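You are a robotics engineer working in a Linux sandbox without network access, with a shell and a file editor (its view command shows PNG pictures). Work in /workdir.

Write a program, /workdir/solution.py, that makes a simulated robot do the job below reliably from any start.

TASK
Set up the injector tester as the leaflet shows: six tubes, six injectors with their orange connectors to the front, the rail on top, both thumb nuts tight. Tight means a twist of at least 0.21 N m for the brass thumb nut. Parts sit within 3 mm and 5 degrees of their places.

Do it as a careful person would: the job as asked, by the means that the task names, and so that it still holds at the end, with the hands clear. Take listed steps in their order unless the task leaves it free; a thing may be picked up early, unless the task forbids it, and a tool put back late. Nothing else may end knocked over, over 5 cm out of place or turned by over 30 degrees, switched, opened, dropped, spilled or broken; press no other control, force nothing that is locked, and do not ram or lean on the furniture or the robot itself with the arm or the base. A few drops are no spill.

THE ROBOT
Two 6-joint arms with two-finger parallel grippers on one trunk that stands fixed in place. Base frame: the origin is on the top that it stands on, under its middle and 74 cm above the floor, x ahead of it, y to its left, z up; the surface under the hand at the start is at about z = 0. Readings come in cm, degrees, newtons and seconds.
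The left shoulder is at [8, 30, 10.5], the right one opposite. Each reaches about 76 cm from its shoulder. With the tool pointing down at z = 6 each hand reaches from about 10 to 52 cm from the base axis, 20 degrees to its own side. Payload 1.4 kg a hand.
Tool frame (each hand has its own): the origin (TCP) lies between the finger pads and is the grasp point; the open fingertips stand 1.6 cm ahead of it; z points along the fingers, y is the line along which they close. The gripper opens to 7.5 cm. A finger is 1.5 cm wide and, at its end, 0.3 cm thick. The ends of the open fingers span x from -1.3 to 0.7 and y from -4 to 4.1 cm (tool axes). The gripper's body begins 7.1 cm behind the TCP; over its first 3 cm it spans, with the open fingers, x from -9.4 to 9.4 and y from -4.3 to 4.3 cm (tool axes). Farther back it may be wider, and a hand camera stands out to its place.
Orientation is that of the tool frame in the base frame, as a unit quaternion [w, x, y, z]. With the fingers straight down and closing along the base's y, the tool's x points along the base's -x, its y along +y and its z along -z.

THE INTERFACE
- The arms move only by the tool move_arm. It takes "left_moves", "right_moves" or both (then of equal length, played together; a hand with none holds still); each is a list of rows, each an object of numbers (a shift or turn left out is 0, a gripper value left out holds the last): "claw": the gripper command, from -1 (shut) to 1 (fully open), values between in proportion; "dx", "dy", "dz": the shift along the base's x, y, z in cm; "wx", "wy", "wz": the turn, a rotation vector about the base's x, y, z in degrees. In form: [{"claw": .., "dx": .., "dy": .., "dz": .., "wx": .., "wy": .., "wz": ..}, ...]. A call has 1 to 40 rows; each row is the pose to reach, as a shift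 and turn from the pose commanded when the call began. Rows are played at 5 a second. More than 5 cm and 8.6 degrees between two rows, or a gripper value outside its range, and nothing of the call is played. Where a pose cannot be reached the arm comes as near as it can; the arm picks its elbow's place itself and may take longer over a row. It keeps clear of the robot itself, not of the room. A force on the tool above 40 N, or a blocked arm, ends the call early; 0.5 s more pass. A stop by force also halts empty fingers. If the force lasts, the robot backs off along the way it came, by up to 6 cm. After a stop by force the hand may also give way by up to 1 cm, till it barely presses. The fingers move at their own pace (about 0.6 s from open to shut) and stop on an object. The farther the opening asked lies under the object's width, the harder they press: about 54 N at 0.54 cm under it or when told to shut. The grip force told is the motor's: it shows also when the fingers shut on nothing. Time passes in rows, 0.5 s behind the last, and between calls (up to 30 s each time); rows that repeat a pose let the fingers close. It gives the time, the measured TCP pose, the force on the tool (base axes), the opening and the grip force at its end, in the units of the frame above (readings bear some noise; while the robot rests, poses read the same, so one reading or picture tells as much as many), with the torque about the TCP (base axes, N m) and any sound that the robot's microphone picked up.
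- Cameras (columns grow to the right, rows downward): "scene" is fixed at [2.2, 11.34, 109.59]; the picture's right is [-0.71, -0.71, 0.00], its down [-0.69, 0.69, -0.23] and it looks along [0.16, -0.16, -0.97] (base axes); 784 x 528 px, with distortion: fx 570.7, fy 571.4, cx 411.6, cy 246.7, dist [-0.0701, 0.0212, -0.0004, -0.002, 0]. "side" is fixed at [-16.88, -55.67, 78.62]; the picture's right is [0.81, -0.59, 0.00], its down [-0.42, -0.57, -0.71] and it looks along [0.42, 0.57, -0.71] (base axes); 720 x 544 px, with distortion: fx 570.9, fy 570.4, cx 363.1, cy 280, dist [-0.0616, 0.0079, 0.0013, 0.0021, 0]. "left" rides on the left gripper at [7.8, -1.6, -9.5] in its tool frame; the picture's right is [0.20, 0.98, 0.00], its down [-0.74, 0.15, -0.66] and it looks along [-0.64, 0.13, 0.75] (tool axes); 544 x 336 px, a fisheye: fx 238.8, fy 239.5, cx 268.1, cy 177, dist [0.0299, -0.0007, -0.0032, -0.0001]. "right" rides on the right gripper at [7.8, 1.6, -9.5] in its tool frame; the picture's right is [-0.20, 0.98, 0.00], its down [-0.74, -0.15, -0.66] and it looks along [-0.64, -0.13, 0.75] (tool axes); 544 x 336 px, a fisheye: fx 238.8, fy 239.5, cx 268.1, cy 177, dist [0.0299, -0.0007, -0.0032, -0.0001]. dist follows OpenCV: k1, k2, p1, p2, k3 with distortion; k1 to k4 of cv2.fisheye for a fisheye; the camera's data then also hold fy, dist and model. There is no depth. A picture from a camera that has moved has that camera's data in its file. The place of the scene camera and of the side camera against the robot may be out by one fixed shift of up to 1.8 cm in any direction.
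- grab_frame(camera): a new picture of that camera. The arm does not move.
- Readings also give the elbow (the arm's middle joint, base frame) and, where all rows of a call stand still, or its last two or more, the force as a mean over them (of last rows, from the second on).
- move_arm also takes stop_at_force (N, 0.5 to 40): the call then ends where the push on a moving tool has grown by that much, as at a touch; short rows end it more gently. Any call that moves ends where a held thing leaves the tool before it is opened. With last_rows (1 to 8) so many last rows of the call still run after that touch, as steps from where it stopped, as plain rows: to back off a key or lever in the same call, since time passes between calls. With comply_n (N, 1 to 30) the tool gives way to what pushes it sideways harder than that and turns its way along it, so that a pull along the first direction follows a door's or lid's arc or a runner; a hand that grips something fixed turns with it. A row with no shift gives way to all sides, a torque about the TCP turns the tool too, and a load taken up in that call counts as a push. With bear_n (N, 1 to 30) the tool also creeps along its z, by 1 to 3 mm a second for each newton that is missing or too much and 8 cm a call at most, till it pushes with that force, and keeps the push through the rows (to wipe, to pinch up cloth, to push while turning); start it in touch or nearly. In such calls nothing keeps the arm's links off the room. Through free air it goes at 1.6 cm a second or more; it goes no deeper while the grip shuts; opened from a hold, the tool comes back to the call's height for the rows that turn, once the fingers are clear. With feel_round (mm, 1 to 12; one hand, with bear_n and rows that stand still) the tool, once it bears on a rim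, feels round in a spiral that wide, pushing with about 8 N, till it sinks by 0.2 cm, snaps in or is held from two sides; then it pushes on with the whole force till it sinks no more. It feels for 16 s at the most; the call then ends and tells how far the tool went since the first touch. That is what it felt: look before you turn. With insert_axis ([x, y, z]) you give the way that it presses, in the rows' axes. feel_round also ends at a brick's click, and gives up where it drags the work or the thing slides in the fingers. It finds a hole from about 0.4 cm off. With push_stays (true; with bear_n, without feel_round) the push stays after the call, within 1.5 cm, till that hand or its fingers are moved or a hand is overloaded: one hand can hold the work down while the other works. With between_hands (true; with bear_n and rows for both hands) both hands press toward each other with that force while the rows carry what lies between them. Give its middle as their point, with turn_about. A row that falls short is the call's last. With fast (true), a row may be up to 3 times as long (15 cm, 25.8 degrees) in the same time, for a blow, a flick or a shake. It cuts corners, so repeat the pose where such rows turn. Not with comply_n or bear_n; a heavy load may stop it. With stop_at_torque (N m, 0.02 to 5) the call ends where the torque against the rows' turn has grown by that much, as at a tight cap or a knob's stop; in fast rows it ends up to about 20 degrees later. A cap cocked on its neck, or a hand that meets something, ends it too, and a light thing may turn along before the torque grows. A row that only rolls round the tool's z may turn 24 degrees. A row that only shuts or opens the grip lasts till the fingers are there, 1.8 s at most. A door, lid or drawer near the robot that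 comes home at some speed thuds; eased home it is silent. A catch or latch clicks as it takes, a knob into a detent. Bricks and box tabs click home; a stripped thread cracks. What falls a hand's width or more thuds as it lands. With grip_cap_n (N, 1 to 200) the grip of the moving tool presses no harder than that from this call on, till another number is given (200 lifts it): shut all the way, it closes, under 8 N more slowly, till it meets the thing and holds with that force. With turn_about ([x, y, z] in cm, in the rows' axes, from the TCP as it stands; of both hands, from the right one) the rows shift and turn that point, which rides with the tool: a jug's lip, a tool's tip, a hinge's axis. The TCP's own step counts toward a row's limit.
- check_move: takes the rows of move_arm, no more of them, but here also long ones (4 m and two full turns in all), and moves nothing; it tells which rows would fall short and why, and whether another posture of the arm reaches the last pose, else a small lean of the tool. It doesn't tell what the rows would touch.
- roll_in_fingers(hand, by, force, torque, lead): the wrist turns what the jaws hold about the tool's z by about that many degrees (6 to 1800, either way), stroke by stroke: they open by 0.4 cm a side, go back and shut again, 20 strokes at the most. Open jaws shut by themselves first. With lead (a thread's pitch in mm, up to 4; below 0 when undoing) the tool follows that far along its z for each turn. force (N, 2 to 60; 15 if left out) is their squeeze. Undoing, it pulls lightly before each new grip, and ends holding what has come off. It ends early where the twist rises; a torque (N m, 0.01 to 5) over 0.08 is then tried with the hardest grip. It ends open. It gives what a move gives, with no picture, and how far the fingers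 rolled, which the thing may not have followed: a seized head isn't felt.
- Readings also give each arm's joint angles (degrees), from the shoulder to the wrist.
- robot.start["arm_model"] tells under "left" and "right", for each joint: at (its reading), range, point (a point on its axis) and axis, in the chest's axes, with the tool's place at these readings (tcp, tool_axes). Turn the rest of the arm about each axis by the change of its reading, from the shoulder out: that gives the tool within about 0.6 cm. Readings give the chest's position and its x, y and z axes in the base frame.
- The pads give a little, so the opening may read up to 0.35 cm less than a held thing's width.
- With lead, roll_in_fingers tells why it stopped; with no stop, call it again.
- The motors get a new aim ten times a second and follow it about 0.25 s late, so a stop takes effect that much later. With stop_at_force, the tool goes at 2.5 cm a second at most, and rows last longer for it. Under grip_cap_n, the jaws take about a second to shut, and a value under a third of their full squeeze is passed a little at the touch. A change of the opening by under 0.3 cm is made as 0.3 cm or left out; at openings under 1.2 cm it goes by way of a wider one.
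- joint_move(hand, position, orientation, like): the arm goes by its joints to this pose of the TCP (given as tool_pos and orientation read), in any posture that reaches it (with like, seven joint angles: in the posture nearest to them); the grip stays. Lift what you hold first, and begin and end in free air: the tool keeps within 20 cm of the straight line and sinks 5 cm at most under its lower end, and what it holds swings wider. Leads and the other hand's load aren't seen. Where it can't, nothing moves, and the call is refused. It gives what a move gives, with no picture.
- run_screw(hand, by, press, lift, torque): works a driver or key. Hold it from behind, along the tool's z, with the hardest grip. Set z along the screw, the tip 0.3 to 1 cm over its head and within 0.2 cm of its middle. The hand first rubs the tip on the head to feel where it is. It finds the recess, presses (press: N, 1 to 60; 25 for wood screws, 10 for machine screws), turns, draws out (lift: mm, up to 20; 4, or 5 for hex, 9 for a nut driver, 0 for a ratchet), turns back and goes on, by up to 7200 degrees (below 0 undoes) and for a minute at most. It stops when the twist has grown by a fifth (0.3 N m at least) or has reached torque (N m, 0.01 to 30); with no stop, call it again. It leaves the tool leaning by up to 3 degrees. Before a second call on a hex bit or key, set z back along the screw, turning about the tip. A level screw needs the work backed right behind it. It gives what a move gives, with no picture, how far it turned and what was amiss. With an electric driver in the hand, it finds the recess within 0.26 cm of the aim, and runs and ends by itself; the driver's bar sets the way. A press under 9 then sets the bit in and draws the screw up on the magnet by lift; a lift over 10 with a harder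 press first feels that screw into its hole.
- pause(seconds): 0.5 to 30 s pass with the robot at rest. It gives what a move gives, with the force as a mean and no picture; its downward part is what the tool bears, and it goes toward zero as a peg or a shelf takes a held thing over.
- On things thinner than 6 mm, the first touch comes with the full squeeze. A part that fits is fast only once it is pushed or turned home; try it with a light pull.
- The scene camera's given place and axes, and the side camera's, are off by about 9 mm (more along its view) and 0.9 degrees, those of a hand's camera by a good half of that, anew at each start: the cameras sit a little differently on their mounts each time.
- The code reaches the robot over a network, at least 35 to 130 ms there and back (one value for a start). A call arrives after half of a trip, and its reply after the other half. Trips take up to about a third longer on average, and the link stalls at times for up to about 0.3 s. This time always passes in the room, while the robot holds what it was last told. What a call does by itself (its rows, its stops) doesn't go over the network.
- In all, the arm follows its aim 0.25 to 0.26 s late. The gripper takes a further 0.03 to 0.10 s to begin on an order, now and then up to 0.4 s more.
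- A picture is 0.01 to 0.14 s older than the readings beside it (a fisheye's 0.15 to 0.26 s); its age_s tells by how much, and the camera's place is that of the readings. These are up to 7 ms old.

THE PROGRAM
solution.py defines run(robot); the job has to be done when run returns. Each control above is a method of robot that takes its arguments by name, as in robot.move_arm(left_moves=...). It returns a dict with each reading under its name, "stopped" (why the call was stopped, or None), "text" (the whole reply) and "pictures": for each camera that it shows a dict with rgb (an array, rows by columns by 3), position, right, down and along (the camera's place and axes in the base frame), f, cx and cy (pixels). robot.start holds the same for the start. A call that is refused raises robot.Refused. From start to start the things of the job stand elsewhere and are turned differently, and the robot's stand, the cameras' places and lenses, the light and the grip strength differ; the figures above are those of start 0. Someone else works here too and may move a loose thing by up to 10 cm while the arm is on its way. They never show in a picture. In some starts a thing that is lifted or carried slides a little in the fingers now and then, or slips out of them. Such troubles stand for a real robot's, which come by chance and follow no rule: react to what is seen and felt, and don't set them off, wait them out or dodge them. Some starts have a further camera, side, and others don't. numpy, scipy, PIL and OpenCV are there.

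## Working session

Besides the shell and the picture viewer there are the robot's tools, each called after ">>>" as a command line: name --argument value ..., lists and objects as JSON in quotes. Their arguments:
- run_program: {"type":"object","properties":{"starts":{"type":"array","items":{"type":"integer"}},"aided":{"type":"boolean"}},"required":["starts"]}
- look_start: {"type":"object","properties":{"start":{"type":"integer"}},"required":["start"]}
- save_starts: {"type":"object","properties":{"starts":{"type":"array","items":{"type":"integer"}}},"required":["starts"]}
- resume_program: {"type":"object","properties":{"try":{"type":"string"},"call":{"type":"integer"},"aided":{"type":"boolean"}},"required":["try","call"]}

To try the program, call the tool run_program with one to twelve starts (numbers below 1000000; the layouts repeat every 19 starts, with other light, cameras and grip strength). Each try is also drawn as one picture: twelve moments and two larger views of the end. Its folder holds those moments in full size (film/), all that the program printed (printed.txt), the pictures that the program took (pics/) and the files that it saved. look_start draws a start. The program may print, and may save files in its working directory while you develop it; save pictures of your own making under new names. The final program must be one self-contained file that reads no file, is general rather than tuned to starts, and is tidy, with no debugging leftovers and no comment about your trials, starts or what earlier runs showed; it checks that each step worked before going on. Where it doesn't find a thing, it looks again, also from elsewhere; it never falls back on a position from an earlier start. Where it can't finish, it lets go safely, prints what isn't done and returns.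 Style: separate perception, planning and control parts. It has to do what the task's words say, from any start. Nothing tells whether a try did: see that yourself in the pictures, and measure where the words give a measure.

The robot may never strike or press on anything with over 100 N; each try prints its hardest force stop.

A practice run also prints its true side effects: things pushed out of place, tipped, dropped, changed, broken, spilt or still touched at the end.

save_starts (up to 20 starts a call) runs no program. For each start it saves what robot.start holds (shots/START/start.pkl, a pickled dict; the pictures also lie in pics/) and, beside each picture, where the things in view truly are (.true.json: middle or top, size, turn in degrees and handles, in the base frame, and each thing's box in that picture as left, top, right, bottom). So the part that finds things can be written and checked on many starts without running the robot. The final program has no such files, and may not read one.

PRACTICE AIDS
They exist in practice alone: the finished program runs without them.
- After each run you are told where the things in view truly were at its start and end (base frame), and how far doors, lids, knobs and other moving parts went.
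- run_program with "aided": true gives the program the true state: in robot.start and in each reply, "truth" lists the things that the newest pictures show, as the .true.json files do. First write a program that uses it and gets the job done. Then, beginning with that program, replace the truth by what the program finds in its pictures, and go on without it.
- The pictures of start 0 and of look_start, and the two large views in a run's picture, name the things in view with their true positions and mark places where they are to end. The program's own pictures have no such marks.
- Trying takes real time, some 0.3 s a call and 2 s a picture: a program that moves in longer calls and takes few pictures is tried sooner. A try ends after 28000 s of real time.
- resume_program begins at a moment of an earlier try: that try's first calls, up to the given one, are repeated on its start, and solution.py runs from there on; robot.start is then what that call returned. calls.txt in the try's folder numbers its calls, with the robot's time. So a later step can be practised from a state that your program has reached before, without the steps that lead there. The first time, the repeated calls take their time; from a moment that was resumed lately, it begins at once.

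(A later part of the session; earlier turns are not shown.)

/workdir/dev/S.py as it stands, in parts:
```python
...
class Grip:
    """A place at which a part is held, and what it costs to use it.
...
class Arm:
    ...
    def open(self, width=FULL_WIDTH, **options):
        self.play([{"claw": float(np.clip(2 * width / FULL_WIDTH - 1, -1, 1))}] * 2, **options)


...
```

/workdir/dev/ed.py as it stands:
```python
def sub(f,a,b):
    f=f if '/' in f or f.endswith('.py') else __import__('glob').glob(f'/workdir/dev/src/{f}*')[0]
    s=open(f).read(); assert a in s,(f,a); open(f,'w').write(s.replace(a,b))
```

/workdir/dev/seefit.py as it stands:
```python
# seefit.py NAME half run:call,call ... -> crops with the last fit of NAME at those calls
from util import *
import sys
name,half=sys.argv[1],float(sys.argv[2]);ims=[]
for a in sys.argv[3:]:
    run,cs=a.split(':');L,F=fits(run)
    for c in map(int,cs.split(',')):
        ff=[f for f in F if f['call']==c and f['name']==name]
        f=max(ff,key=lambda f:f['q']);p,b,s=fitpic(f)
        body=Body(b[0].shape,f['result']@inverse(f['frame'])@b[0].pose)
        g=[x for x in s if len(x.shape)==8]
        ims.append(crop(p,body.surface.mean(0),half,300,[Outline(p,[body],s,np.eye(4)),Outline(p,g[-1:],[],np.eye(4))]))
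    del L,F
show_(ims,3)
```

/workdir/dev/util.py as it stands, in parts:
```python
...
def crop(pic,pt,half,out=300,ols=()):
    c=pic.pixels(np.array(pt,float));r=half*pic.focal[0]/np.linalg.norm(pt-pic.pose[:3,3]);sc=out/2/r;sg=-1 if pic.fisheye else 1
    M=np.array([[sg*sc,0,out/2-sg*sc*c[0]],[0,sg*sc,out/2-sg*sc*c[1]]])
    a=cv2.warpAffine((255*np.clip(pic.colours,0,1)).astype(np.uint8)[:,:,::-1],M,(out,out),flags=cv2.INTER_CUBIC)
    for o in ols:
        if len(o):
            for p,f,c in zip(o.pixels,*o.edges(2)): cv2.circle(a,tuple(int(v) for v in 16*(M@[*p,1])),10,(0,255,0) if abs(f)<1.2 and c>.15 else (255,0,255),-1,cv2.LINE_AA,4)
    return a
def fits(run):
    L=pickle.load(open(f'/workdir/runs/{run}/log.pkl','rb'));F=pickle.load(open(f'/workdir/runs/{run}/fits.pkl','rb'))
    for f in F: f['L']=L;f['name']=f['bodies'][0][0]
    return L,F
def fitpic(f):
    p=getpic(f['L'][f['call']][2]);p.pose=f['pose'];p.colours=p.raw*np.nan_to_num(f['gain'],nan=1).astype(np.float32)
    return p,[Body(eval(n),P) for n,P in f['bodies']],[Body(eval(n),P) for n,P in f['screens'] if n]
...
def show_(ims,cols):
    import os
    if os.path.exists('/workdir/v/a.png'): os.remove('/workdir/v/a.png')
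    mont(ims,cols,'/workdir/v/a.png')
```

View /workdir/v/a.png

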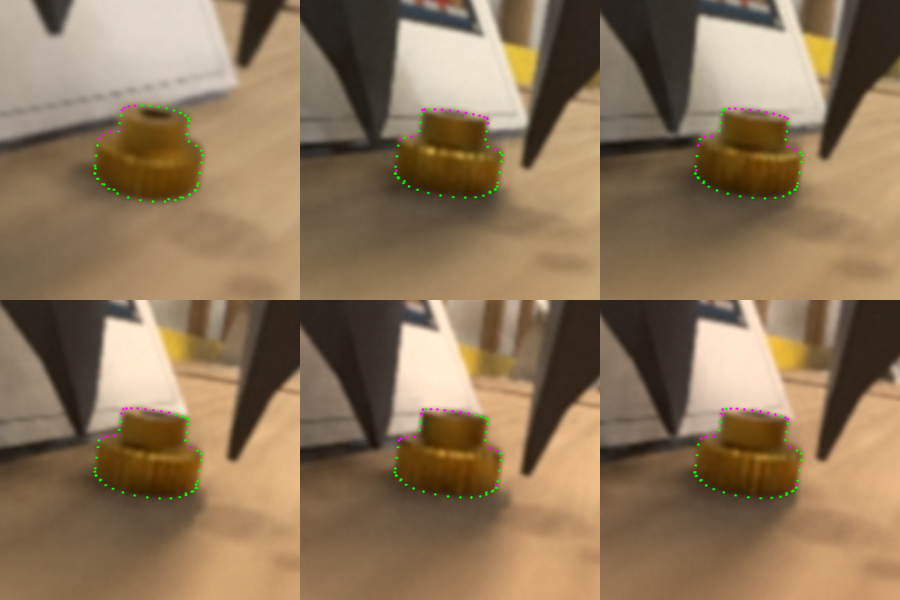

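```bash
cd /workdir; python3 - <<'E'
import glob,re
for d in sorted(glob.glob('runs/02[0-4]_*')):
    try: N=open(d+'/notes.txt').read().split('\n')
    except: continue
    for i,l in enumerate(N):
        if '== PLAN thumb nut' in l:
            a=[list(map(float,x.split())) for x in re.findall(r'\[([^\]]*)\]',l)]
            if a[1][4]<20: continue
            g=tr='';low=''
            for m in N[i+1:]:
                if '== PLAN' in m or 'stroke' in m: break
                if 'gripped' in m: g=m.split()[2]
                if '] TROUBLE' in m and not tr: tr=m.split('TROUBLE')[1][:60]
            print(d[5:],int(a[0][0]),l.split()[5][0],'g',l.split()[7],'tilt',round(a[1][4]),'->',round(a[2][4]),'z',a[2][2],'tz',a[3][2],'w',g,tr)
E
```

```text
024_start58 655 l g 2 tilt 180 -> 98 z 1.61 tz -0.71 w 2.64  the fingers missed the thumb nut []
024_start58 678 l g 2 tilt 180 -> 98 z 1.61 tz -0.71 w 2.64  the fingers missed the thumb nut []
024_start58 703 l g 2 tilt 180 -> 98 z 1.61 tz -0.71 w 0.00  the fingers missed the thumb nut []
024_start58 729 r g 2 tilt 180 -> 98 z 1.61 tz -0.79 w 2.72  the fingers missed the thumb nut []
024_start58 749 r g 2 tilt 180 -> 98 z 1.61 tz -0.87 w 2.60  the fingers missed the thumb nut []
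024_start58 770 r g 2 tilt 180 -> 98 z 1.61 tz -0.71 w 2.64  the fingers missed the thumb nut []
024_start58 790 l g 2 tilt 180 -> 98 z 1.61 tz -0.71 w 2.64  the fingers missed the thumb nut []
024_start58 815 r g 2 tilt 180 -> 98 z 1.61 tz -0.79 w 2.64  the fingers missed the thumb nut []
024_start58 834 r g 2 tilt 180 -> 98 z 1.61 tz -0.87 w 2.64  the fingers missed the thumb nut []
024_start70 723 l g 2 tilt 180 -> 98 z 1.61 tz -0.71 w 0.00  the fingers missed the thumb nut []
024_start70 744 l g 2 tilt 180 -> 98 z 1.61 tz -0.71 w 0.00  the fingers missed the thumb nut []
024_start70 766 l g 2 tilt 180 -> 98 z 1.61 tz -0.79 w 2.62  the fingers missed the thumb nut []
024_start70 788 l g 2 tilt 180 -> 98 z 1.61 tz -0.79 w 1.65 
024_start70 825 r g 0 tilt 97 -> 0 z 19.3 tz -0.79 w 2.69 
024_start73 525 l g 2 tilt 180 -> 98 z 1.61 tz -0.79 w 2.65  the fingers missed the thumb nut []
024_start73 547 r g 2 tilt 180 -> 98 z 1.61 tz -0.79 w 0.00  the fingers missed the thumb nut []
024_start73 572 l g 2 tilt 180 -> 98 z 1.61 tz -0.79 w 0.00  the fingers missed the thumb nut []
024_start73 597 r g 2 tilt 180 -> 98 z 1.61 tz -0.71 w 2.65  the fingers missed the thumb nut []
024_start73 622 r g 1 tilt 180 -> 98 z 1.61 tz -0.79 w 2.69 
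024_start73 658 l g 0 tilt 90 -> 0 z 19.3 tz -0.79 w 2.69 
024_start73 777 l g 2 tilt 180 -> 98 z 1.61 tz -0.79 w 2.61  the fingers missed the thumb nut []
024_start73 795 l g 2 tilt 180 -> 98 z 1.61 tz -0.79 w 2.61  the fingers missed the thumb nut []
024_start73 814 r g 2 tilt 180 -> 98 z 1.61 tz -0.71 w 0.00  the fingers missed the thumb nut []
024_start73 843 l g 2 tilt 180 -> 98 z 1.61 tz -0.79 w 0.00  the fingers missed the thumb nut []
024_start73 865 l g 2 tilt 180 -> 98 z 1.61 tz -0.87 w 1.56 
024_start73 905 r g 0 tilt 90 -> 0 z 19.3 tz -0.79 w 2.69 
```

```bash
cd /workdir/dev; python3 - <<'E'
from ed import sub
sub('62',"Grip(0.25, 1.2, 1.78, (120, 240), cost=6)","Grip(0.8, 1.0, 2.78, (120, 240), cost=6)")
E
cd ..; sed -n '218,262p' runs/024_start60/notes.txt | cut -c1-260
```

```text
[210]   see tube 1 0.93 257 1.00 [-0.07 -0.09 -0.04 -0.18 -0.04  0.  ]
[210]   see thumb nut 1 0.98 63 1.00 [-0.05  0.16 -0.03  0.01  0.01  0.  ]
[210]   see rail 1 0.89 270 1.00 [-0.12  0.1  -0.06 -0.07 -0.   -0.13]
[212] look left 161 0.50 [ 0.03 -0.03 -0.02  0.08  0.05  0.03]
[212]   see tube 1 0.90 273 1.00 [ 0.01 -0.04  0.03  0.    0.03  0.  ]
[213] gripped 2.92 [4.1 0.1 1.9] 57.3
[215] look left 216 0.64 [ 0.01 -0.01 -0.01  0.01  0.03 -0.06]
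[215]   load 0.08 0.88 252 [ 0.02 -0.01 -0.01  0.16  0.2  -0.07]
[215]   load 0.35 0.88 252 [ 0.03 -0.01 -0.03  0.17  0.19 -0.07]
[216] CARRY TROUBLE the left arm stopped: stopped in row 18 (left hand): the held thing left the tool; the commanded pose is now the measured one ['heard: thud, thud']
[216] TROUBLE the left arm stopped: stopped in row 18 (left hand): the held thing left the tool; the commanded pose is now the measured one ['heard: thud, thud']
[219] survey [('lea', 1, 55, -3, 0), ('hol', 1, 20, -20, 0), ('rai', 1, 44, 9, 0), ('inj', 1, 22, -14, 0), ('inj', 1, 23, -19, 0), ('inj', 1, 24, -24, 0), ('inj', 1, 16, -16, 0), ('inj', 1, 18, -26, 0), ('inj', 1, 17, -21, 0), ('thu', 1, 33, -19, 0), ('thu', 1
[220] post left 60 0.04
[224] look left 543 0.84 [ 0.02 -0.04 -0.05  0.06 -0.07  0.04]
[224] around [32.56 30.77  0.  ] []
[224] post left 60 0.04
[226] look left 898 0.86 [-0.03  0.   -0.02  0.09 -0.03  0.1 ]
[226] around [32.56 30.77  0.  ] []
[227] survey [('lea', 1, 55, -3, 0), ('hol', 1, 20, -20, 0), ('rai', 1, 44, 9, 0), ('inj', 1, 22, -14, 0), ('inj', 1, 23, -19, 0), ('inj', 1, 24, -24, 0), ('inj', 1, 16, -16, 0), ('inj', 1, 18, -26, 0), ('inj', 1, 17, -21, 0), ('thu', 1, 33, -19, 0), ('thu', 1
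[227] post left 60 0.04
[229] look left 704 0.85 [ 0.   -0.03 -0.03  0.11 -0.05  0.07]
[229] around [28.   35.09  0.  ] []
[229] post left 60 0.04
[231] around [46.   35.09  0.  ] []
[231] post left 60 0.02
[234] look left 1306 0.84 [ 0.05 -0.03 -0.01  0.07  0.03  0.1 ]
[234] around [28.   15.09  0.  ] []
[235] survey [('lea', 1, 55, -3, 0), ('hol', 1, 20, -20, 0), ('rai', 1, 44, 9, 0), ('inj', 1, 22, -14, 0), ('inj', 1, 23, -19, 0), ('inj', 1, 24, -24, 0), ('inj', 1, 16, -16, 0), ('inj', 1, 18, -26, 0), ('inj', 1, 17, -21, 0), ('thu', 1, 33, -19, 0), ('thu', 1
[235] post left 60 0.03
[237] look left 85 0.99 [ 0.05  0.01 -0.02  0.03 -0.1  -0.06]
[237] around [46.   15.09  0.  ] []
[237] post left 0 0
[239] post right 0 0
[239] post left 60 0.04
[241] look left 481 0.77 [-0.01  0.02 -0.01  0.08 -0.05 -0.12]
[241] around [28.   55.09  0.  ] []
[242] survey [('lea', 1, 55, -3, 0), ('hol', 1, 20, -20, 0), ('rai', 1, 44, 9, 0), ('inj', 1, 22, -14, 0), ('inj', 1, 23, -19, 0), ('inj', 1, 24, -24, 0), ('inj', 1, 16, -16, 0), ('inj', 1, 18, -26, 0), ('inj', 1, 17, -21, 0), ('thu', 1, 33, -19, 0), ('thu', 1
[244] post right 60 0.04
[248] look right 825 0.81 [-0.03 -0.1   0.02  0.25  0.11  0.07]
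[248] around [10.   15.09  0.  ] []
[251] post left 60 0.04
[253] around [46.   55.09  0.  ] []
[253] post left 60 0.04
[255] around [10.   55.09  0.  ] []
[256] survey [('lea', 1, 55, -3, 0), ('hol', 1, 20, -20, 0), ('rai', 1, 44, 9, 0), ('inj', 1, 22, -14, 0), ('inj', 1, 23, -19, 0), ('inj', 1, 24, -24, 0), ('inj', 1, 16, -16, 0), ('inj', 1, 18, -26, 0), ('inj', 1, 17, -21, 0), ('thu', 1, 33, -19, 0), ('thu', 1
```

```bash
cd /workdir/dev; cat src/55_survey.py src/57_bench.py src/78_scout.py
```

```text
# ======================================================================================
# Perception: searching the whole bench
# ======================================================================================

def patch(xs, ys, z):
    return np.array([[x, y, z] for x in xs for y in ys], float)


def circle(radius, z, count=8):
    return np.array([rot_z(2 * np.pi * k / count) @ [radius, 0, z] for k in range(count)])


def on_axis(*heights):
    return np.outer(heights, UP)


def turns(rest, step_deg, first_deg=-180, last_deg=179):
    return [make_pose(rotation=rot_z(DEG * yaw)) @ rest for yaw in range(first_deg, last_deg + 1, step_deg)]


def tilted(shape, step_deg, tilts_deg=(90,), rolls_deg=(0,), floors=(0,)):
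    """Poses of a shape that is rolled about its axis, tilted, set on a floor and turned every way."""
    poses = [make_pose(rotation=rot_y(tilt * DEG) @ rot_z(roll * DEG)) for tilt in tilts_deg for roll in rolls_deg]
    return [turned for pose, floor in itertools.product(poses, floors)
            for turned in turns(shifted(pose, (floor - Body(shape, pose).bottom) * UP), step_deg)]


STANDING, FALLEN, PROPPED = range(3)
RARITY = (0.0, 0.02, 0.08)


class Kind:
    """A kind of thing: its shape, spots of known paint on it, and its poses when standing, fallen or propped up.

    Around the first group of spots, at the distance halo, that paint should not show.
    """

    def __init__(self, name, number, shape, spots, halo, standing, fallen=(), propped=()):
        self.name, self.number, self.shape, self.spots, self.halo = name, number, shape, spots, halo
        self.rests = standing, fallen, propped
        self.middle = spots[0][1].mean(0)
        self.core = np.vstack([self.middle, *[points for _, points in spots[1:]]])
        self.size = np.ptp(surface_points(shape), axis=0).max()

    def upset(self, pose):
        """Whether a thing at a pose is standing, fallen or propped up."""
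        return next((level for level in (STANDING, FALLEN)
                     if any(abs(tilt_of(pose) - tilt_of(rest)) < 0.07 for rest in self.rests[level])), PROPPED)


UPRIGHT = np.eye(4)
FLOORS = (0.0, 2.2)
STANDS = Kind("stand", 1, STAND, [("slate", patch(np.linspace(-4.3, 4.3, 4), np.linspace(-18.8, 18.8, 10), 1)),
                                  ("black", patch([-4.3, 4.3], np.linspace(-17, 17, 10), 1))], 2.0,
              turns(UPRIGHT, 3, -45, 45))
LEAFLETS = Kind("leaflet", 1, LEAFLET, [("white", np.vstack([patch([0.57 * z], np.linspace(-20.3, 20.3, 8), z)
                                                             for z in (1, 9, 17, 25)]))], 2.2,
                turns(UPRIGHT, 3, -30, 30))
HOLDERS = Kind("holder", 1, HOLDER, [("white", patch([-5.2, 0, 5.2], np.linspace(-6.9, 6.9, 7), 2))], 3.0,
               turns(UPRIGHT, 6, -90, 89))
TUBES = Kind("tube", 6, TUBE, [("white", np.vstack([circle(1.1, 9.8), circle(1.1, 8.8)])),
                               ("glass", on_axis(1, 2.5, 4, 5.5, 7))], 1.3,
             [UPRIGHT], tilted(TUBE, 10), tilted(TUBE, 15, (20, 38, 56, 74, 106, 124, 142)))
INJECTORS = Kind("injector", 6, INJECTOR, [("orange", patch([-1.5, -2.0], [-0.3, 0.3], 4.4)),
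                                           ("black", on_axis(5, 5.8, 6.4))], 1.4,
                 turns(make_pose(0.6 * UP), 12),
                 tilted(INJECTOR, 12, [90], (83, -83), FLOORS) + tilted(INJECTOR, 12, [65], [180], FLOORS),
                 tilted(INJECTOR, 24, (20, 45, 70, 90, 115), range(0, 360, 60), FLOORS))
RAILS = Kind("rail", 1, RAIL, [("red", patch([-0.6, 0.6], np.linspace(-16.2, 16.2, 12), 1.5))], 2.2,
             turns(UPRIGHT, 3, -90, 89), tilted(RAIL, 3))
NUTS = Kind("thumb nut", 2, NUT, [("brass", circle(0.9, 1.4))], 1.3,
            [UPRIGHT], tilted(NUT, 360, [180]) + tilted(NUT, 30, (60.4, 90)))


class TopView:
    """A picture redrawn as seen from straight above, in layers that are true to scale at their heights."""

    CELL = 0.35
    UNSEEN = 0.45

    def __init__(self, picture, low, high):
        self.picture, self.layers = picture, {}
        self.places = np.stack(np.meshgrid(*map(np.arange, low, high, [self.CELL] * 2), indexing="ij"), -1)

    def layer(self, height, paint):
        if height not in self.layers:
            pixels = self.picture.pixels(np.dstack([self.places, np.full(self.places.shape[:2], height)]))
            self.layers[height] = self.picture.shows(pixels, 0), self.picture.sample(pixels)
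        if (height, paint) not in self.layers:
            shown, colours = self.layers[height]
            self.layers[height, paint] = np.where(shown, likeness(colours, paint), self.UNSEEN).astype(np.float32)
        return self.layers[height, paint]

    def mean_at(self, points, paint):
        """For each cell, how much the points, counted from there, look like the paint."""
        size = self.places.shape[1::-1]
        shifts = [np.float32([[1, 0, -round(y / self.CELL)], [0, 1, -round(x / self.CELL)]]) for x, y, _ in points]
        return sum(cv2.warpAffine(self.layer(round(point[2]), paint), shift, size, flags=cv2.INTER_NEAREST)
                   for point, shift in zip(points, shifts)) / len(points)

    def score(self, kind, pose):
        """For each cell, how much a thing at the pose, counted from there, suits the picture."""
        groups = [(paint, transform(pose, points)) for paint, points in kind.spots]
        paint, points = groups[0]
        halo = (points[:, None] + circle(kind.halo, 0, 12)).reshape(-1, 3)
        hull = cv2.convexHull(points[:, :2].astype(np.float32))
        halo = halo[[cv2.pointPolygonTest(hull, tuple(p[:2]), True) < -0.9 * kind.halo for p in halo]]
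        halo = halo[np.linspace(0, len(halo) - 1, min(len(halo), 10 + len(points) // 2)).astype(int)]
        return np.prod([self.mean_at(p, c) ** (1 if p is points else 0.5) for c, p in groups]
                       + [1 - self.mean_at(halo, paint)], axis=0)

    def guesses(self, kind, upset, least=0.3):
        """For each place that looks like a thing of the kind, its likely poses there and how upset they are."""
        rests = [(shifted(rest, -transform(rest, kind.middle) * [1, 1, 0]), level)
                 for level in range(upset + 1) for rest in kind.rests[level]]
        scores = np.array([self.score(kind, rest) for rest, _ in rests])
        best = scores.max(0)
        for _ in range(2 * kind.number + 2):
            cell = np.unravel_index(best.argmax(), best.shape)
            if best[cell] < least:
                return
            near = np.linalg.norm(self.places - self.places[cell], axis=-1) < 2 * kind.halo
            best[np.linalg.norm(self.places - self.places[cell], axis=-1) < (2.6 if kind.number > 1 else 8)] = 0
            local = scores[:, near]
            yield [(shifted(rests[k][0], [*self.places[near][local[k].argmax()], 0]), rests[k][1])
                   for k in np.argsort(-local.max(1)) if local[k].max() > 0.6 * local.max()]


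def on_bench(pose, shift, turn_deg, rise=0.1, tilt_deg=0.3):
    """Covariance, in its own axes, of the pose of a thing that rests on the bench."""
    back = block_diag(pose[:3, :3].T, pose[:3, :3].T)
    return back @ spread(np.array([shift, shift, rise]), np.array([tilt_deg, tilt_deg, turn_deg])) @ back.T


def fit_body(picture, shape, pose, cov, screens=()):
    return fit_outline(picture, [Body(shape, pose)], screens, pose, cov)


def fit_guess(picture, kind, guess, upset, screens, rise):
    """Fit a guessed pose. A loose thing is then moved along the line of sight until it rests where the guess did."""
    match = fit_body(picture, kind.shape, guess,
                     on_bench(guess, 0.35, 60 / kind.size, rise, 10 if upset == PROPPED else 0.3), screens)
    if kind is not STANDS:
        ray = match.pose[:3, 3] - picture.pose[:3, 3]
        drop = Body(kind.shape, guess).bottom - Body(kind.shape, match.pose).bottom
        match.pose = shifted(match.pose, ray * drop / ray[2])
    match.quality -= RARITY[upset]
    return match


def find(view, kind, screens, upset=STANDING, rise=0.1, is_possible=lambda *guess: True):
    """Matches for the things of a kind that a top view shows, in poses that are no more upset than given."""
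    most = (4, 10, 12) if view.picture.fisheye else (1, 4, 0)
    for guesses in view.guesses(kind, upset):
        tried = []
        for pose, level in guesses:
            apart = [np.linalg.norm(twist_between(pose, other) * [0.3, 0.3, 0.3, 1, 1, 1])
                     for other, its_level in tried if its_level == level]
            if len(apart) < most[level] and min(apart, default=1) > 0.55 and is_possible(kind, pose, level):
                tried.append((pose, level))
        fits = [(fit_guess(view.picture, kind, pose, level, screens, rise), level) for pose, level in tried]
        if matches := [match for match, level in fits if is_possible(kind, match.pose, level)]:
            yield max(matches, key=lambda match: match.quality)


# ======================================================================================
# Perception: what is known about the bench
# ======================================================================================

SEAT_Z = {TUBES: FLOOR_Z, INJECTORS: 10.4, RAILS: 16.0, NUTS: 19.3}
RAIL_TOP = 18.58
KINDS = (LEAFLETS, HOLDERS, RAILS, TUBES, INJECTORS, NUTS)
# The least quality of a match for a thing that is found in a top view, and for one that is seen again from near.
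FOUND = {LEAFLETS: 0.55, HOLDERS: 0.55, RAILS: 0.8, TUBES: 0.68, INJECTORS: 0.62, NUTS: 0.72}
SEEN_AGAIN = {LEAFLETS: 0.55, HOLDERS: 0.5, RAILS: 0.58, TUBES: 0.62, INJECTORS: 0.67, NUTS: 0.68}
DOUBTED, BELIEVED, CONFIRMED = range(3)


def is_seen(kind, match, lenience=0.0):
    return match.quality >= SEEN_AGAIN[kind] - lenience and match.share > 0.3


class Thing(Body):
    """A loose thing of some kind, and how far its pose is trusted."""

    def __init__(self, kind, pose, trust=DOUBTED):
        super().__init__(kind.shape, pose)
        self.kind, self.trust = kind, trust

    @property
    def middle(self):
        return transform(self.pose, self.kind.middle)

    def is_like(self, other):
        return cdist(self.surface[::2], other.surface).min(1).max() < 2.0

    def is_in_line(self, picture, other):
        """Whether two things would show in the same place of a picture."""
        ray = unit(self.middle - picture.pose[:3, 3])
        return np.linalg.norm(np.cross(ray, other.middle - self.middle)) < max(1.8, 0.2 * self.kind.size)


def between_pads(pose):
    """The pose in the tool frame into which the pads press a round part from a given pose in that frame."""
    held = transform(inverse(pose), [0, 0, 0.5]) * UP
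    turn = Rotation.from_rotvec(np.cross(pose[:3, 2], unit(pose[:3, 2] * [1, 0, 1]))).as_matrix() @ pose[:3, :3]
    return make_pose(transform(pose, held) * [1, 0, 1] - turn @ held, turn)


class Bench:
    """The stand, the parts that are in place in it, and the loose things around it."""

    def __init__(self, calibration):
        self.calibration = calibration
        self.things = []
        self.placed = {}

    @property
    def stand(self):
        return Body(STAND, self.calibration.stand)

    def seat(self, kind, slot):
        """The pose of a part that is in its place."""
        y = 0.0 if kind is RAILS else STUD_Y[slot] if kind is NUTS else HOLE_Y[slot]
        return self.calibration.stand @ make_pose([0, y, SEAT_Z[kind]])

    def part(self, kind, slot):
        return Body(kind.shape, self.calibration.stand @ self.placed[kind, slot])

    def put(self, kind, slot, rise=0.0):
        self.placed[kind, slot] = shifted(inverse(self.calibration.stand) @ self.seat(kind, slot), rise * UP)

    def loosen(self, kind, slot, pose):
        """Count a placed part as a loose thing at a pose, or as lost if there is none."""
        del self.placed[kind, slot]
        if pose is not None:
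            self.things.append(Thing(kind, pose, CONFIRMED))

    def has_twin(self, thing):
        """Whether a thing is only another sighting of one that is trusted."""
        return any(other.trust != DOUBTED and np.linalg.norm(other.middle - thing.middle) < 1.3
                   for other in self.loose(thing.kind) if other is not thing)

    def is_in_stand(self, pose):
        x, y, z = transform(inverse(self.calibration.stand), pose[:3, 3])
        return abs(x) < 2.5 and abs(y) < 17 and z > 1.5 and tilt_of(pose) < 0.4

    def occupants(self, kind, pose):
        """The loose things of a kind that are in the way of another one at a pose."""
        return [thing for thing in self.loose(kind) if thing.distance(Body(kind.shape, pose).surface).min() < 0.2]

    def loose(self, kind):
        return [thing for thing in self.things if thing.kind is kind]

    def bodies(self, *without):
        """All but the stand, and but some loose things or (kind, slot) pairs."""
        return ([self.part(*key) for key in self.placed if key not in without]
                + [thing for thing in self.things if thing not in without])

    def obstacles(self, *without):
        return [self.stand] + self.bodies(*without)

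    def landmarks(self):
        """The stand and the parts that it holds in known poses, and the keys of these parts."""
        keys = [key for key in self.placed if key[0] is not NUTS]
        return [self.stand] + [self.part(*key) for key in keys], keys

    def missing(self):
        """The kinds of which fewer things are known than there are."""
        return [kind for kind in KINDS if len(self.loose(kind)) + sum(k is kind for k, _ in self.placed) < kind.number]

    def is_possible(self, kind, pose, upset):
        """Whether a thing can rest at a pose: not inside a big thing, not in the air, and not propped on nothing."""
        body = Body(kind.shape, pose)
        big = [self.stand] + [thing for thing in self.things if thing.kind in KINDS[:min(2, KINDS.index(kind))]]
        if any(other.distance(transform(pose, kind.core)).min() < 0 for other in big):
            return False
        supports = big if body.bottom > 1 else self.obstacles() if upset == PROPPED else None
        return supports is None or any(other.distance(body.surface).min() < 0.8 for other in supports)

    def matches(self, view, screens, kind, upset, rise=0.1, near=None):
        """The good matches for the things of a kind in a top view, or for those near a point; the best come first."""
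        def is_wanted(kind, pose, level):
            return ((near is None or np.linalg.norm((transform(pose, kind.middle) - near)[:2]) < 2.2 + 0.08 * kind.size)
                    and self.is_possible(kind, pose, level))

        hiding = screens + self.obstacles(*[t for t in self.things if t.kind is kind or t.kind is not LEAFLETS])
        return sorted((match for match in find(view, kind, hiding, upset, rise, is_wanted)
                       if match.quality >= FOUND[kind] and match.share > 0.4), key=lambda match: -match.quality)

    def take_in(self, view, screens, kinds, upset, rise=0.1):
        """Add the things that a top view shows and that are new, and doubt those that it lacks."""
        for kind in kinds:
            shown = [Thing(kind, self.part(*key).pose) for key in self.placed if key[0] is kind]
            for match in self.matches(view, screens, kind, upset, rise):
                new = Thing(kind, match.pose)
                if (len(shown) < kind.number + (kind.number > 1)
                        and not any(new.is_in_line(view.picture, other) for other in shown)):
                    shown.append(new)
                    if not any(new.is_like(known) for known in self.loose(kind)):
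                        self.things.append(new)
            for thing in self.loose(kind):
                if not any(thing.is_like(other) for other in shown) and self.is_gone(view.picture, thing, screens):
                    thing.trust = DOUBTED

    def is_gone(self, picture, thing, screens):
        match = fit_body(picture, thing.shape, thing.pose, on_bench(thing.pose, 0.5, 3),
                         screens + self.obstacles(thing))
        return match.share > 0.7 and match.quality < FOUND[thing.kind] - 0.15


# ======================================================================================
# Control: going about and looking
# ======================================================================================

CRUISE = 11.5


class Scout:
    """Leads the arms about the bench, and takes their cameras to where something has to be looked at."""

    def __init__(self, rig, bench, eyes):
        self.rig, self.bench, self.eyes = rig, bench, eyes
        self.seeds = itertools.count()
        self.vain_searches = 0

    def try_travel(self, arm, pose, height=CRUISE):
        """Go to a pose if there is a free way."""
        way = self.rig.space(arm, self.bench.obstacles(), load=arm.load).way(arm.tool, pose, height)
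        if way:
            arm.move(way)
            arm.trim = np.eye(4)
        return way is not None

    def travel(self, arm, pose):
        """Go to a pose; an arm that is hemmed in first feels its way upward."""
        for _ in range(3):
            if self.try_travel(arm, pose):
                return
            arm.follow(straight(arm.tool, shifted(arm.tool, 2 * UP)), stop_at_force=15)
        raise Trouble(f"there is no free way for the {arm.hand} arm")

    def park(self, arm):
        if np.linalg.norm(arm.tool[:3, 3] - park_pose(arm.hand)[:3, 3]) > 5:
            self.travel(arm, park_pose(arm.hand))

    def post(self, arm, point, distances, slopes_deg, lowest, merit, obstacles=()):
        """Take an arm's camera to the best of some places from which it sees a point. Returns whether it got there."""
        space = self.rig.space(arm, self.bench.obstacles() + list(obstacles), FULL_WIDTH)
        poses = viewpoints(space, point, distances, slopes_deg, lowest, next(self.seeds))
        merits = [merit(pose) for pose in poses]
        note('post', arm.hand, len(poses), max(merits, default=0))  #D
        if not any(merits[k] > 0 and self.try_travel(arm, poses[k]) for k in np.argsort(merits)[:-4:-1]):
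            return False
        if arm.width < FULL_WIDTH - 0.5:
            arm.open()
        return True

    def calibrate(self, arm):
        """Look at the stand from several places, each time from where the arm is least well known."""
        calibration = self.rig.calibration

        def merit(tool):
            joints = calibration.joints(arm.hand, tool)
            if not calibration.count(arm.hand):
                return joint_slack(joints)
            return np.linalg.det(calibration.uncertainty(arm.hand, joints))

        for attempt in range(9):
            point = transform(calibration.stand, [0, (0, 5, -5)[attempt % 3], 3])
            if calibration.count(arm.hand) < 6 and self.post(arm, point, (20, 36), (20, 65), CRUISE + 2, merit):
                self.eyes.look(arm)

    def post_watcher(self, arm):
        """Bring the other hand's camera to where it sees this hand's part from another side, if it can."""
        watcher, (gripper, part) = self.rig.other(arm), arm.bodies(arm.tool)

        def merit(tool):
            screens = [gripper, Body(gripper_shape(watcher.hand, FULL_WIDTH), tool)]
            return side_view_merit(self.eyes.preview(watcher, tool), part, screens, (arm.tool @ arm.mount)[:3, 3])

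        return self.post(watcher, part.position, (20, 40), (35, 85), 6, merit, arm.bodies(shifted(arm.tool, -5 * UP)))

    def view(self, body, slopes_deg, without=None, beside=None):
        """A near and open sight of a body from one of the hands, or None.

        without names the body among the bench's things; beside is an earlier sight from which this one should differ.
        """
        point = body.surface.mean(0)
        for arm in sorted(self.rig.arms.values(), key=lambda arm: abs(np.linalg.norm(point - arm_base(arm.hand)) - 36)):
            def merit(tool):
                screens = [Body(gripper_shape(arm.hand, FULL_WIDTH), tool), *self.bench.obstacles(without)]
                return near_view_merit(self.eyes.preview(arm, tool), body, screens, beside and beside.picture)

            self.park(self.rig.other(arm))
            if self.post(arm, point, (17, 34), slopes_deg, CRUISE, merit):
                return self.eyes.look(arm)
        return None

    def settle_doubt(self, thing):
        """Look at a thing from near and from two sides; it is confirmed, found nearby or forgotten."""
        sight = self.view(thing, (10, 50), thing) or self.view(thing, (0, 75), thing)
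        if sight is None and thing.kind not in SEAT_Z:
            thing.trust = BELIEVED
            return
        sights = sight and [sight, *filter(None, [self.view(thing, (10, 65), thing, sight)])]
        if sight and self.eyes.examine(sights, thing) and not self.bench.has_twin(thing):
            thing.trust = CONFIRMED
            overlay('sure', sight.picture, self.bench.obstacles(), sight.screens)  #D
            return
        self.bench.things.remove(thing)
        if sight:
            self.eyes.look_around(sight, thing.middle, self.bench.missing())

    def settle_doubts(self):
        for _ in range(12):
            if doubted := [thing for thing in self.bench.things if thing.trust == DOUBTED]:
                self.settle_doubt(doubted[0])

    def search(self, origin):
        """Look all over the bench for the things that are missing, first near origin.

        While an arm is out, the scene camera sees what that arm hides when it is parked.
        """
        places = patch((10, 28, 46), self.bench.stand.position[1] + np.arange(-50, 51, 20), 0)
        places = sorted(places, key=lambda place: np.linalg.norm(place[:2] - origin[:2]))
        for count, place in enumerate([origin * [1, 1, 0]] * 2 + places):
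            if not self.bench.missing() or self.vain_searches > 2:
                return
            if sight := self.view(Body(HOLDER, make_pose(place)), (0, 45)):
                self.eyes.look_around(sight, place, self.bench.missing())
                if count % 3 == 1:
                    self.eyes.survey(FALLEN, self.bench.missing())
                self.settle_doubts()
        self.vain_searches += 1

    def inspect(self, keys, spin_deg=3.5):
        """Look at placed parts from up to four places. Returns the best match for each that never shows in place."""
        matches, sight = {key: [] for key in keys}, None
        for key in [key for key in keys for _ in range(4)]:
            if key in matches and (sight := self.view(self.bench.part(*key), (45, 85), key, sight)):
                for other in list(matches):
                    # Faint matches count if they keep agreeing and no better one shows the part elsewhere.
                    faint = [match.quality for match in matches[other] if match.share > 0.3]
                    least = np.clip(max(faint) - 0.08, 0.36, 0.55) if len(faint) > 1 else 0.55
                    match, seated = self.eyes.check_part(sight, *other, spin_deg, least)
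                    matches[other].append(match)
                    if seated:
                        del matches[other]
                overlay('inspect', sight.picture, self.bench.obstacles(), sight.screens)  #D
        return {key: max(seen, key=lambda match: match.quality) for key, seen in matches.items() if seen}
```

```bash
cd /workdir; grep -n "PLAN\|TROUBLE\|examine\|NOT SEAT" runs/024_start60/notes.txt | sed -n '7,60p' | cut -c1-230
```

```text
227:[216] CARRY TROUBLE the left arm stopped: stopped in row 18 (left hand): the held thing left the tool; the commanded pose is now the measured one ['heard: thud, thud']
228:[216] TROUBLE the left arm stopped: stopped in row 18 (left hand): the held thing left the tool; the commanded pose is now the measured one ['heard: thud, thud']
288:[296] TROUBLE no loose tube is to be found []
343:[357] examine tube [0.15 0.19] [44, 57] [ 58.56 -21.89   1.34 143.82  57.03] ([31.5, -6.5, 7.0], -162.0, 0, [2.0, 12.0])
356:[374] TROUBLE no loose tube is to be found []
394:[413] examine tube [0.63 0.69] [90, 91] [ -1.66  46.36   1.24 -13.72  91.39] ([3.3, 44.8, 1.5], 76.0, 90, [-0.6, 3.7])
395:[413] == PLAN tube left grip 4 63.32 [ -1.66  46.36   1.24 -13.72  91.39] -> [ 43.82  34.64   1.51 120.    90.  ] [ 0.02  0.17 -0.98]
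433:[454] examine tube [0.69 0.69 0.72] [88, 90, 88] [ 44.54  33.67   0.93 111.3   87.89] ([42.0, 37.8, 1.5], -150.0, 90, [-0.4, 3.5])
434:[454] == PLAN tube left grip 2 17.24 [ 44.54  33.67   0.93 111.3   87.89] -> [31.29  2.73  2.   -0.11  0.  ] [ 0.3  -0.49 -0.82]
504:[508] == PLAN injector left grip 1 10.82 [ 21.92 -14.27   0.6   12.67   0.03] -> [31.3  16.52 10.4  -0.1   0.  ] [ 0.18 -0.19 -0.97]
544:[539] == PLAN injector left grip 1 10.54 [ 23.14 -19.2    0.57  14.68   0.07] -> [31.26 -6.48 10.4  -0.1   0.  ] [ 0.35 -0.36 -0.87]
588:[572] == PLAN injector left grip 1 9.57 [ 15.54 -15.91   0.67  14.04   0.12] -> [31.28 11.92 10.4  -0.09  0.  ] [ 0.31 -0.22 -0.92]
600:[582] CARRY TROUBLE the left arm stopped: stopped in row 3 (left hand): the held thing left the tool; the commanded pose is now the measured one []
601:[582] TROUBLE the left arm stopped: stopped in row 3 (left hand): the held thing left the tool; the commanded pose is now the measured one []
608:[593] examine injector [0.95 0.95 0.95 0.95 0.95 0.96] [0, 0, 0, 0, 0, 0] [ 15.33 -16.05   0.5   25.53   0.03] ([15.2, -16.2, 4.0], -66.0, 0, [0.6, 7.4])
609:[593] == PLAN injector left grip 1 9.91 [ 15.33 -16.05   0.5   25.53   0.03] -> [31.28 11.92 10.4  -0.09  0.  ] [ 0.32 -0.22 -0.92]
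646:[623] == PLAN injector right grip 1 9.08 [ 24.58 -24.15   0.46  17.83   0.01] -> [31.26 -1.88 10.4  -0.09  0.  ] [ 0.2   0.32 -0.92]
684:[656] == PLAN injector left grip 1 10.38 [ 16.78 -20.58   0.55  14.65   0.08] -> [31.28  7.32 10.4  -0.08  0.  ] [ 0.22 -0.32 -0.92]
726:[694] == PLAN injector right grip 1 13.25 [ 18.08 -25.67   0.54  14.98   0.02] -> [31.27  2.72 10.4  -0.08  0.  ] [-0.03  0.38 -0.92]
889:[804] CARRY TROUBLE the injector does not go in []
894:[816] TROUBLE the injector does not go in []
901:[825] examine injector [0.19 0.13] [0, 0] [ 17.94 -25.4    2.09  14.32   0.  ] ([30.8, -6.4, 13.8], -91.0, 0, [10.4, 17.2])
912:[841] examine injector [0.18 0.35] [90, 90] [ 28.45 -23.42   1.03 -34.51  90.02] ([30.8, -6.4, 13.8], -91.0, 0, [10.4, 17.2])
969:[909] TROUBLE no loose injector is to be found []
971:[911] TROUBLE no loose injector is to be found []
973:[912] TROUBLE no loose injector is to be found []
975:[913] TROUBLE no loose injector is to be found []
977:[914] TROUBLE no loose injector is to be found []
979:[915] TROUBLE no loose injector is to be found []
981:[916] TROUBLE no loose injector is to be found []
983:[917] TROUBLE no loose injector is to be found []
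985:[918] TROUBLE no loose injector is to be found []
```

```bash
cd /workdir; sed -n '726,790p;884,902p' runs/024_start60/notes.txt | grep -v "post \|survey" | cut -c1-170; ls runs/024_start60 | grep "o0[78]" | tr '\n' ' '
```

```text
[694] == PLAN injector right grip 1 13.25 [ 18.08 -25.67   0.54  14.98   0.02] -> [31.27  2.72 10.4  -0.08  0.  ] [-0.03  0.38 -0.92]
[700] look right 220 0.59 [ 0.01  0.01  0.03 -0.08  0.06 -0.01]
[700]   see injector 1 0.95 120 0.70 [ 0.01  0.19  0.05 -0.04  0.09 -0.82]
[700]   see holder 1 0.80 101 0.89 [-0.35  0.68  0.34  0.23 -0.05  0.38]
[700]   see thumb nut 1 1.00 67 1.00 [ 0.04  0.07  0.   -0.01 -0.    0.  ]
[702] look right 173 0.59 [ 0.07 -0.02  0.04 -0.01  0.09  0.21]
[702]   see injector 1 0.91 117 0.67 [ 0.02  0.    0.04  0.01 -0.    0.11]
[703] gripped 1.25 [ 0.7 -2.   1.9] 57.3
[705] look right 241 0.63 [ 0.04 -0.01  0.04 -0.05  0.11  0.07]
[705]   load 0.08 0.79 137 [-0.01  0.    0.   -0.26  0.08 -0.28]
[705]   load 0.35 0.79 137 [-0.04 -0.    0.03 -0.34  0.49 -0.51]
[708] look right 678 0.76 [-0.02 -0.01 -0.04  0.32  0.1  -0.05]
[708]   load 0.08 0.59 135 [-0.01  0.    0.01 -0.01 -0.36  0.08]
[708]   load 0.35 0.69 134 [ 0.08  0.   -0.04  0.11 -2.21 -0.13]
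[708]   load 0.70 0.69 135 [ 0.12  0.01 -0.06  0.16 -2.69  0.17]
[708] align [ 0.56 -0.09  1.1   2.34 -1.85 -0.01] ([31.1, 2.4, 17.4], -90.0, 1, [13.9, 20.8])
[712] look right 597 0.76 [-0.03  0.03 -0.03  0.28  0.08 -0.09]
[712]   load 0.08 0.67 135 [ 0.01  0.01 -0.01  0.09 -0.09  0.09]
[712]   load 0.35 0.64 139 [ 0.07  0.01 -0.06  0.07 -0.71  0.33]
[712]   load 0.70 0.64 139 [ 0.09  0.01 -0.09  0.07 -0.93  0.41]
[712] align [-0.03  0.12  0.04  0.21  0.14 -0.23] ([30.6, 2.7, 16.3], -90.0, 2, [12.9, 19.8])
[713]   down [-0.08 -0.04  2.18 -0.18  0.42 -0.26] [1.  1.6 1.2] 
[714]   down [-0.08 -0.13  1.63 -0.36  0.39 -0.01] [3.  3.5 2.5] 
[715]   down [-0.14  0.03  1.55  0.42 -0.17  0.04] [3.4 3.4 6. ] 
[716]   down [-0.07  0.01  1.47  0.41 -0.18  0.04] [0.3 1.5 9.5] 
[717]   down [-0.08  0.02  1.39  0.41 -0.17  0.04] [ 0.7 -0.8 14.3] 
[719] look right 583 0.79 [ 0.02  0.06 -0.13  0.33  0.05 -0.03]
[719]   load 0.08 0.62 137 [ 0.01  0.01 -0.   -0.    0.   -0.03]
[719]   load 0.35 0.62 138 [ 0.04  0.01 -0.03  0.01 -0.25  0.17]
[719]   load 0.70 0.63 139 [ 0.04  0.01 -0.03  0.   -0.3   0.07]
[719] lowered 0 [-0.1  -0.01  1.58 -0.04  0.03  0.05] ([30.6, 2.6, 15.4], -90.0, 2, [12.0, 18.9])
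[724] look right 600 0.77 [ 0.   -0.03 -0.04  0.28  0.07 -0.01]
[724]   load 0.08 0.65 137 [ 0.01  0.01 -0.01  0.05 -0.09  0.07]
[724]   load 0.35 0.63 139 [ 0.07  0.01 -0.06  0.06 -0.89  0.35]
[724]   load 0.70 0.65 141 [ 0.09  0.02 -0.09  0.02 -1.09  0.36]
[725] look left 1491 0.82 [ 0.02 -0.03 -0.02  0.06  0.06  0.12]
[725] watch 0.86 117 [ 0.05  0.05 -0.09 -0.19  0.99 -0.95]
[725] align [-0.02 -0.01  0.46 -0.88 -0.01  0.98] ([30.7, 2.8, 16.7], -90.0, 2, [13.2, 20.1])
[726]   down [-0.04 -0.01  2.47 -0.61  0.04  0.25] [4.3 3.6 3.9] 
[727]   down [ 0.01 -0.15  1.92 -0.84  0.32  0.14] [3.9 3.8 1.7] 
[728]   down [ 0.17 -0.07  1.66  0.09 -0.21 -0.12] [2.9 3.7 4. ] 
[729]   down [ 0.1   0.05  1.55  0.57 -0.43 -0.08] [2.8 1.7 9.6] 
[730]   down [ 0.04  0.07  1.49  0.42 -0.41 -0.08] [-2.7 -4.4  6.7] 
[731]   down [ 0.07  0.03  1.44  0.48 -0.5  -0.1 ] [ 1.3 -0.4 15.5] 
[733] look right 616 0.76 [ 0.    0.07 -0.11  0.52  0.06 -0.1 ]
[733]   load 0.08 0.61 137 [-0.03  0.01  0.01  0.04 -0.16  0.9 ]
[733]   load 0.35 0.65 137 [ 0.    0.01  0.03  0.32 -1.66  0.73]
[733]   load 0.70 0.64 139 [ 0.01  0.01  0.04  0.44 -1.74  1.08]
[734] look left 1485 0.82 [ 0.02 -0.02 -0.02  0.03  0.05  0.11]
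[734] watch 0.80 107 [-0.02  0.02 -0.05 -0.68  1.38 -1.88]
[734] lowered 1 [ 0.05  0.1   1.65  0.45 -0.34  1.1 ] ([30.8, 2.8, 15.4], -91.0, 1, [12.0, 18.8])
[736] look right 617 0.76 [-0.03  0.07 -0.01  0.23  0.15 -0.16]
[736]   load 0.08 0.59 138 [-0.01  0.01  0.02  0.14 -0.34  1.03]
[736]   load 0.35 0.62 138 [ 0.04  0.01  0.01  0.5  -1.55  1.91]
[736]   load 0.70 0.60 141 [ 0.07  0.02 -0.01  0.63 -1.85  2.4 ]
[737] look left 1488 0.81 [ 0.02 -0.01 -0.02  0.03  0.05  0.1 ]
[737] watch 0.83 109 [ 0.05  0.04 -0.03  0.31  0.46 -0.12]
[737] align [-0.01 -0.01  0.22  0.02  0.13  0.14] ([30.8, 2.8, 15.4], -91.0, 1, [12.0, 18.8])
[738]   down [-0.3  -0.18  2.08 -0.51  0.6   0.14] [3.  4.3 1.2] 
[739]   down [-0.11 -0.02  1.67 -0.23  0.26  0.08] [3.  4.5 2.3] 
[740]   down [-0.08  0.02  1.62  0.08  0.05  0.12] [3.1 4.  5.3] 
[741]   down [-0.07 -0.01  1.54  0.46 -0.21 -0.01] [-4.6 -3.6  1.5] 
[742]   down [-0.09  0.02  1.49  0.31 -0.05  0.11] [-3.7 -3.2  6.6] 
[743]   down [-0.09  0.03  1.41  0.53 -0.32  0.14] [ 0.  -0.3 16.3] 
[802]   load 0.35 0.65 139 [-0.03  0.01  0.06 -0.12 -0.24 -0.08]
[802]   load 0.70 0.65 139 [-0.04  0.01  0.06 -0.13 -0.24 -0.13]
[803] look left 1483 0.82 [ 0.03  0.01 -0.01 -0.02  0.04  0.06]
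[803] watch 0.83 106 [ 0.02  0.01 -0.02 -0.06  0.09 -0.09]
[803] lowered 5 [ 0.02  0.05  1.65 -0.09  0.19  0.12] ([30.8, 2.6, 15.4], -89.0, 2, [12.0, 18.9])
[804] CARRY TROUBLE the injector does not go in []
[810]   down [-0.03  0.03  2.22  0.02  0.05 -0.17] [0.  0.9 0.8] 
[811]   down [-0.05 -0.09  1.88 -0.1   0.3  -0.46] [1.5 1.3 0.9] 
[812]   down [ 0.04 -0.02  1.64 -0.03 -0.13 -0.04] [ 0.8 -0.6  6.1] 
[813]   down [-0.05  0.02  1.48  0.03  0.16  0.19] [ 1.  -2.  14.7] 
[816] TROUBLE the injector does not go in []
[823] look left 567 0.89 [-0.03  0.07  0.04 -0.01  0.02  0.08]
[825]   see injector 0 0.19 174 1.00 [-0.05  0.1  -0.01 -0.05 -0.15 -0.  ]
[825]   see injector 0 0.18 100 0.57 [-3.3   2.01  0.04 -0.06 -0.16 -0.23]
[825] examine injector [0.19 0.13] [0, 0] [ 17.94 -25.4    2.09  14.32   0.  ] ([30.8, -6.4, 13.8], -91.0, 0, [10.4, 17.2])
[825] around [ 16.25 -25.84   6.49] []
o0700_pick.jpg o0705_load.jpg o0708_load.jpg o0712_load.jpg o0719_load.jpg o0724_load.jpg o0725_watch.jpg o0733_load.jpg o0734_watch.jpg o0736_load.jpg o0737_watch.jpg o0745_load.jpg o0746_watch.jpg o0748_load.jpg o0749_watch.jpg o0752_load.jpg o0753_watch.jpg o0755_load.jpg o0756_watch.jpg o0765_load.jpg o0766_watch.jpg o0768_load.jpg o0769_watch.jpg o0774_load.jpg o0775_watch.jpg o0784_load.jpg o0785_watch.jpg o0787_load.jpg o0788_watch.jpg o0792_load.jpg o0793_watch.jpg o0802_load.jpg o0803_watch.jpg o0819_survey.jpg o0825_around.jpg o0832_around.jpg o0841_around.jpg o0844_around.jpg o0845_survey.jpg o0851_around.jpg o0857_around.jpg o0860_around.jpg o0861_survey.jpg o0863_around.jpg o0868_around.jpg o0875_around.jpg o0876_survey.jpg o0878_around.jpg o0880_around.jpg o0882_around.jpg o0883_survey.jpg o0886_around.jpg o0892_around.jpg o0894_around.jpg o0895_survey.jpg o0899_around.jpg 
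```

```bash
cd /workdir/dev; python3 - <<'E'
from util import *
L,F=fits('024_start60');ims=[]
for c in (712,719,725,734,793,803):
    f=[f for f in F if f['call']==c][-1];p,b,s=fitpic(f)
    ims.append(crop(p,np.array([31.27,2.72,12.5]),4,300))
show_(ims,3)
for c in range(804,826):
    n,kw,r,_=L[c]
    if r.get('truth'): print(c,n,[(t['centre'],t['tilt']) for t in r['truth'] if 'fuel inj' in t['name'] and abs(t['centre'][2]-13.8)>.2])
    if 'heard' in r['text']: print(c,r['text'][-200:])
E
```

```text
(no output)
```

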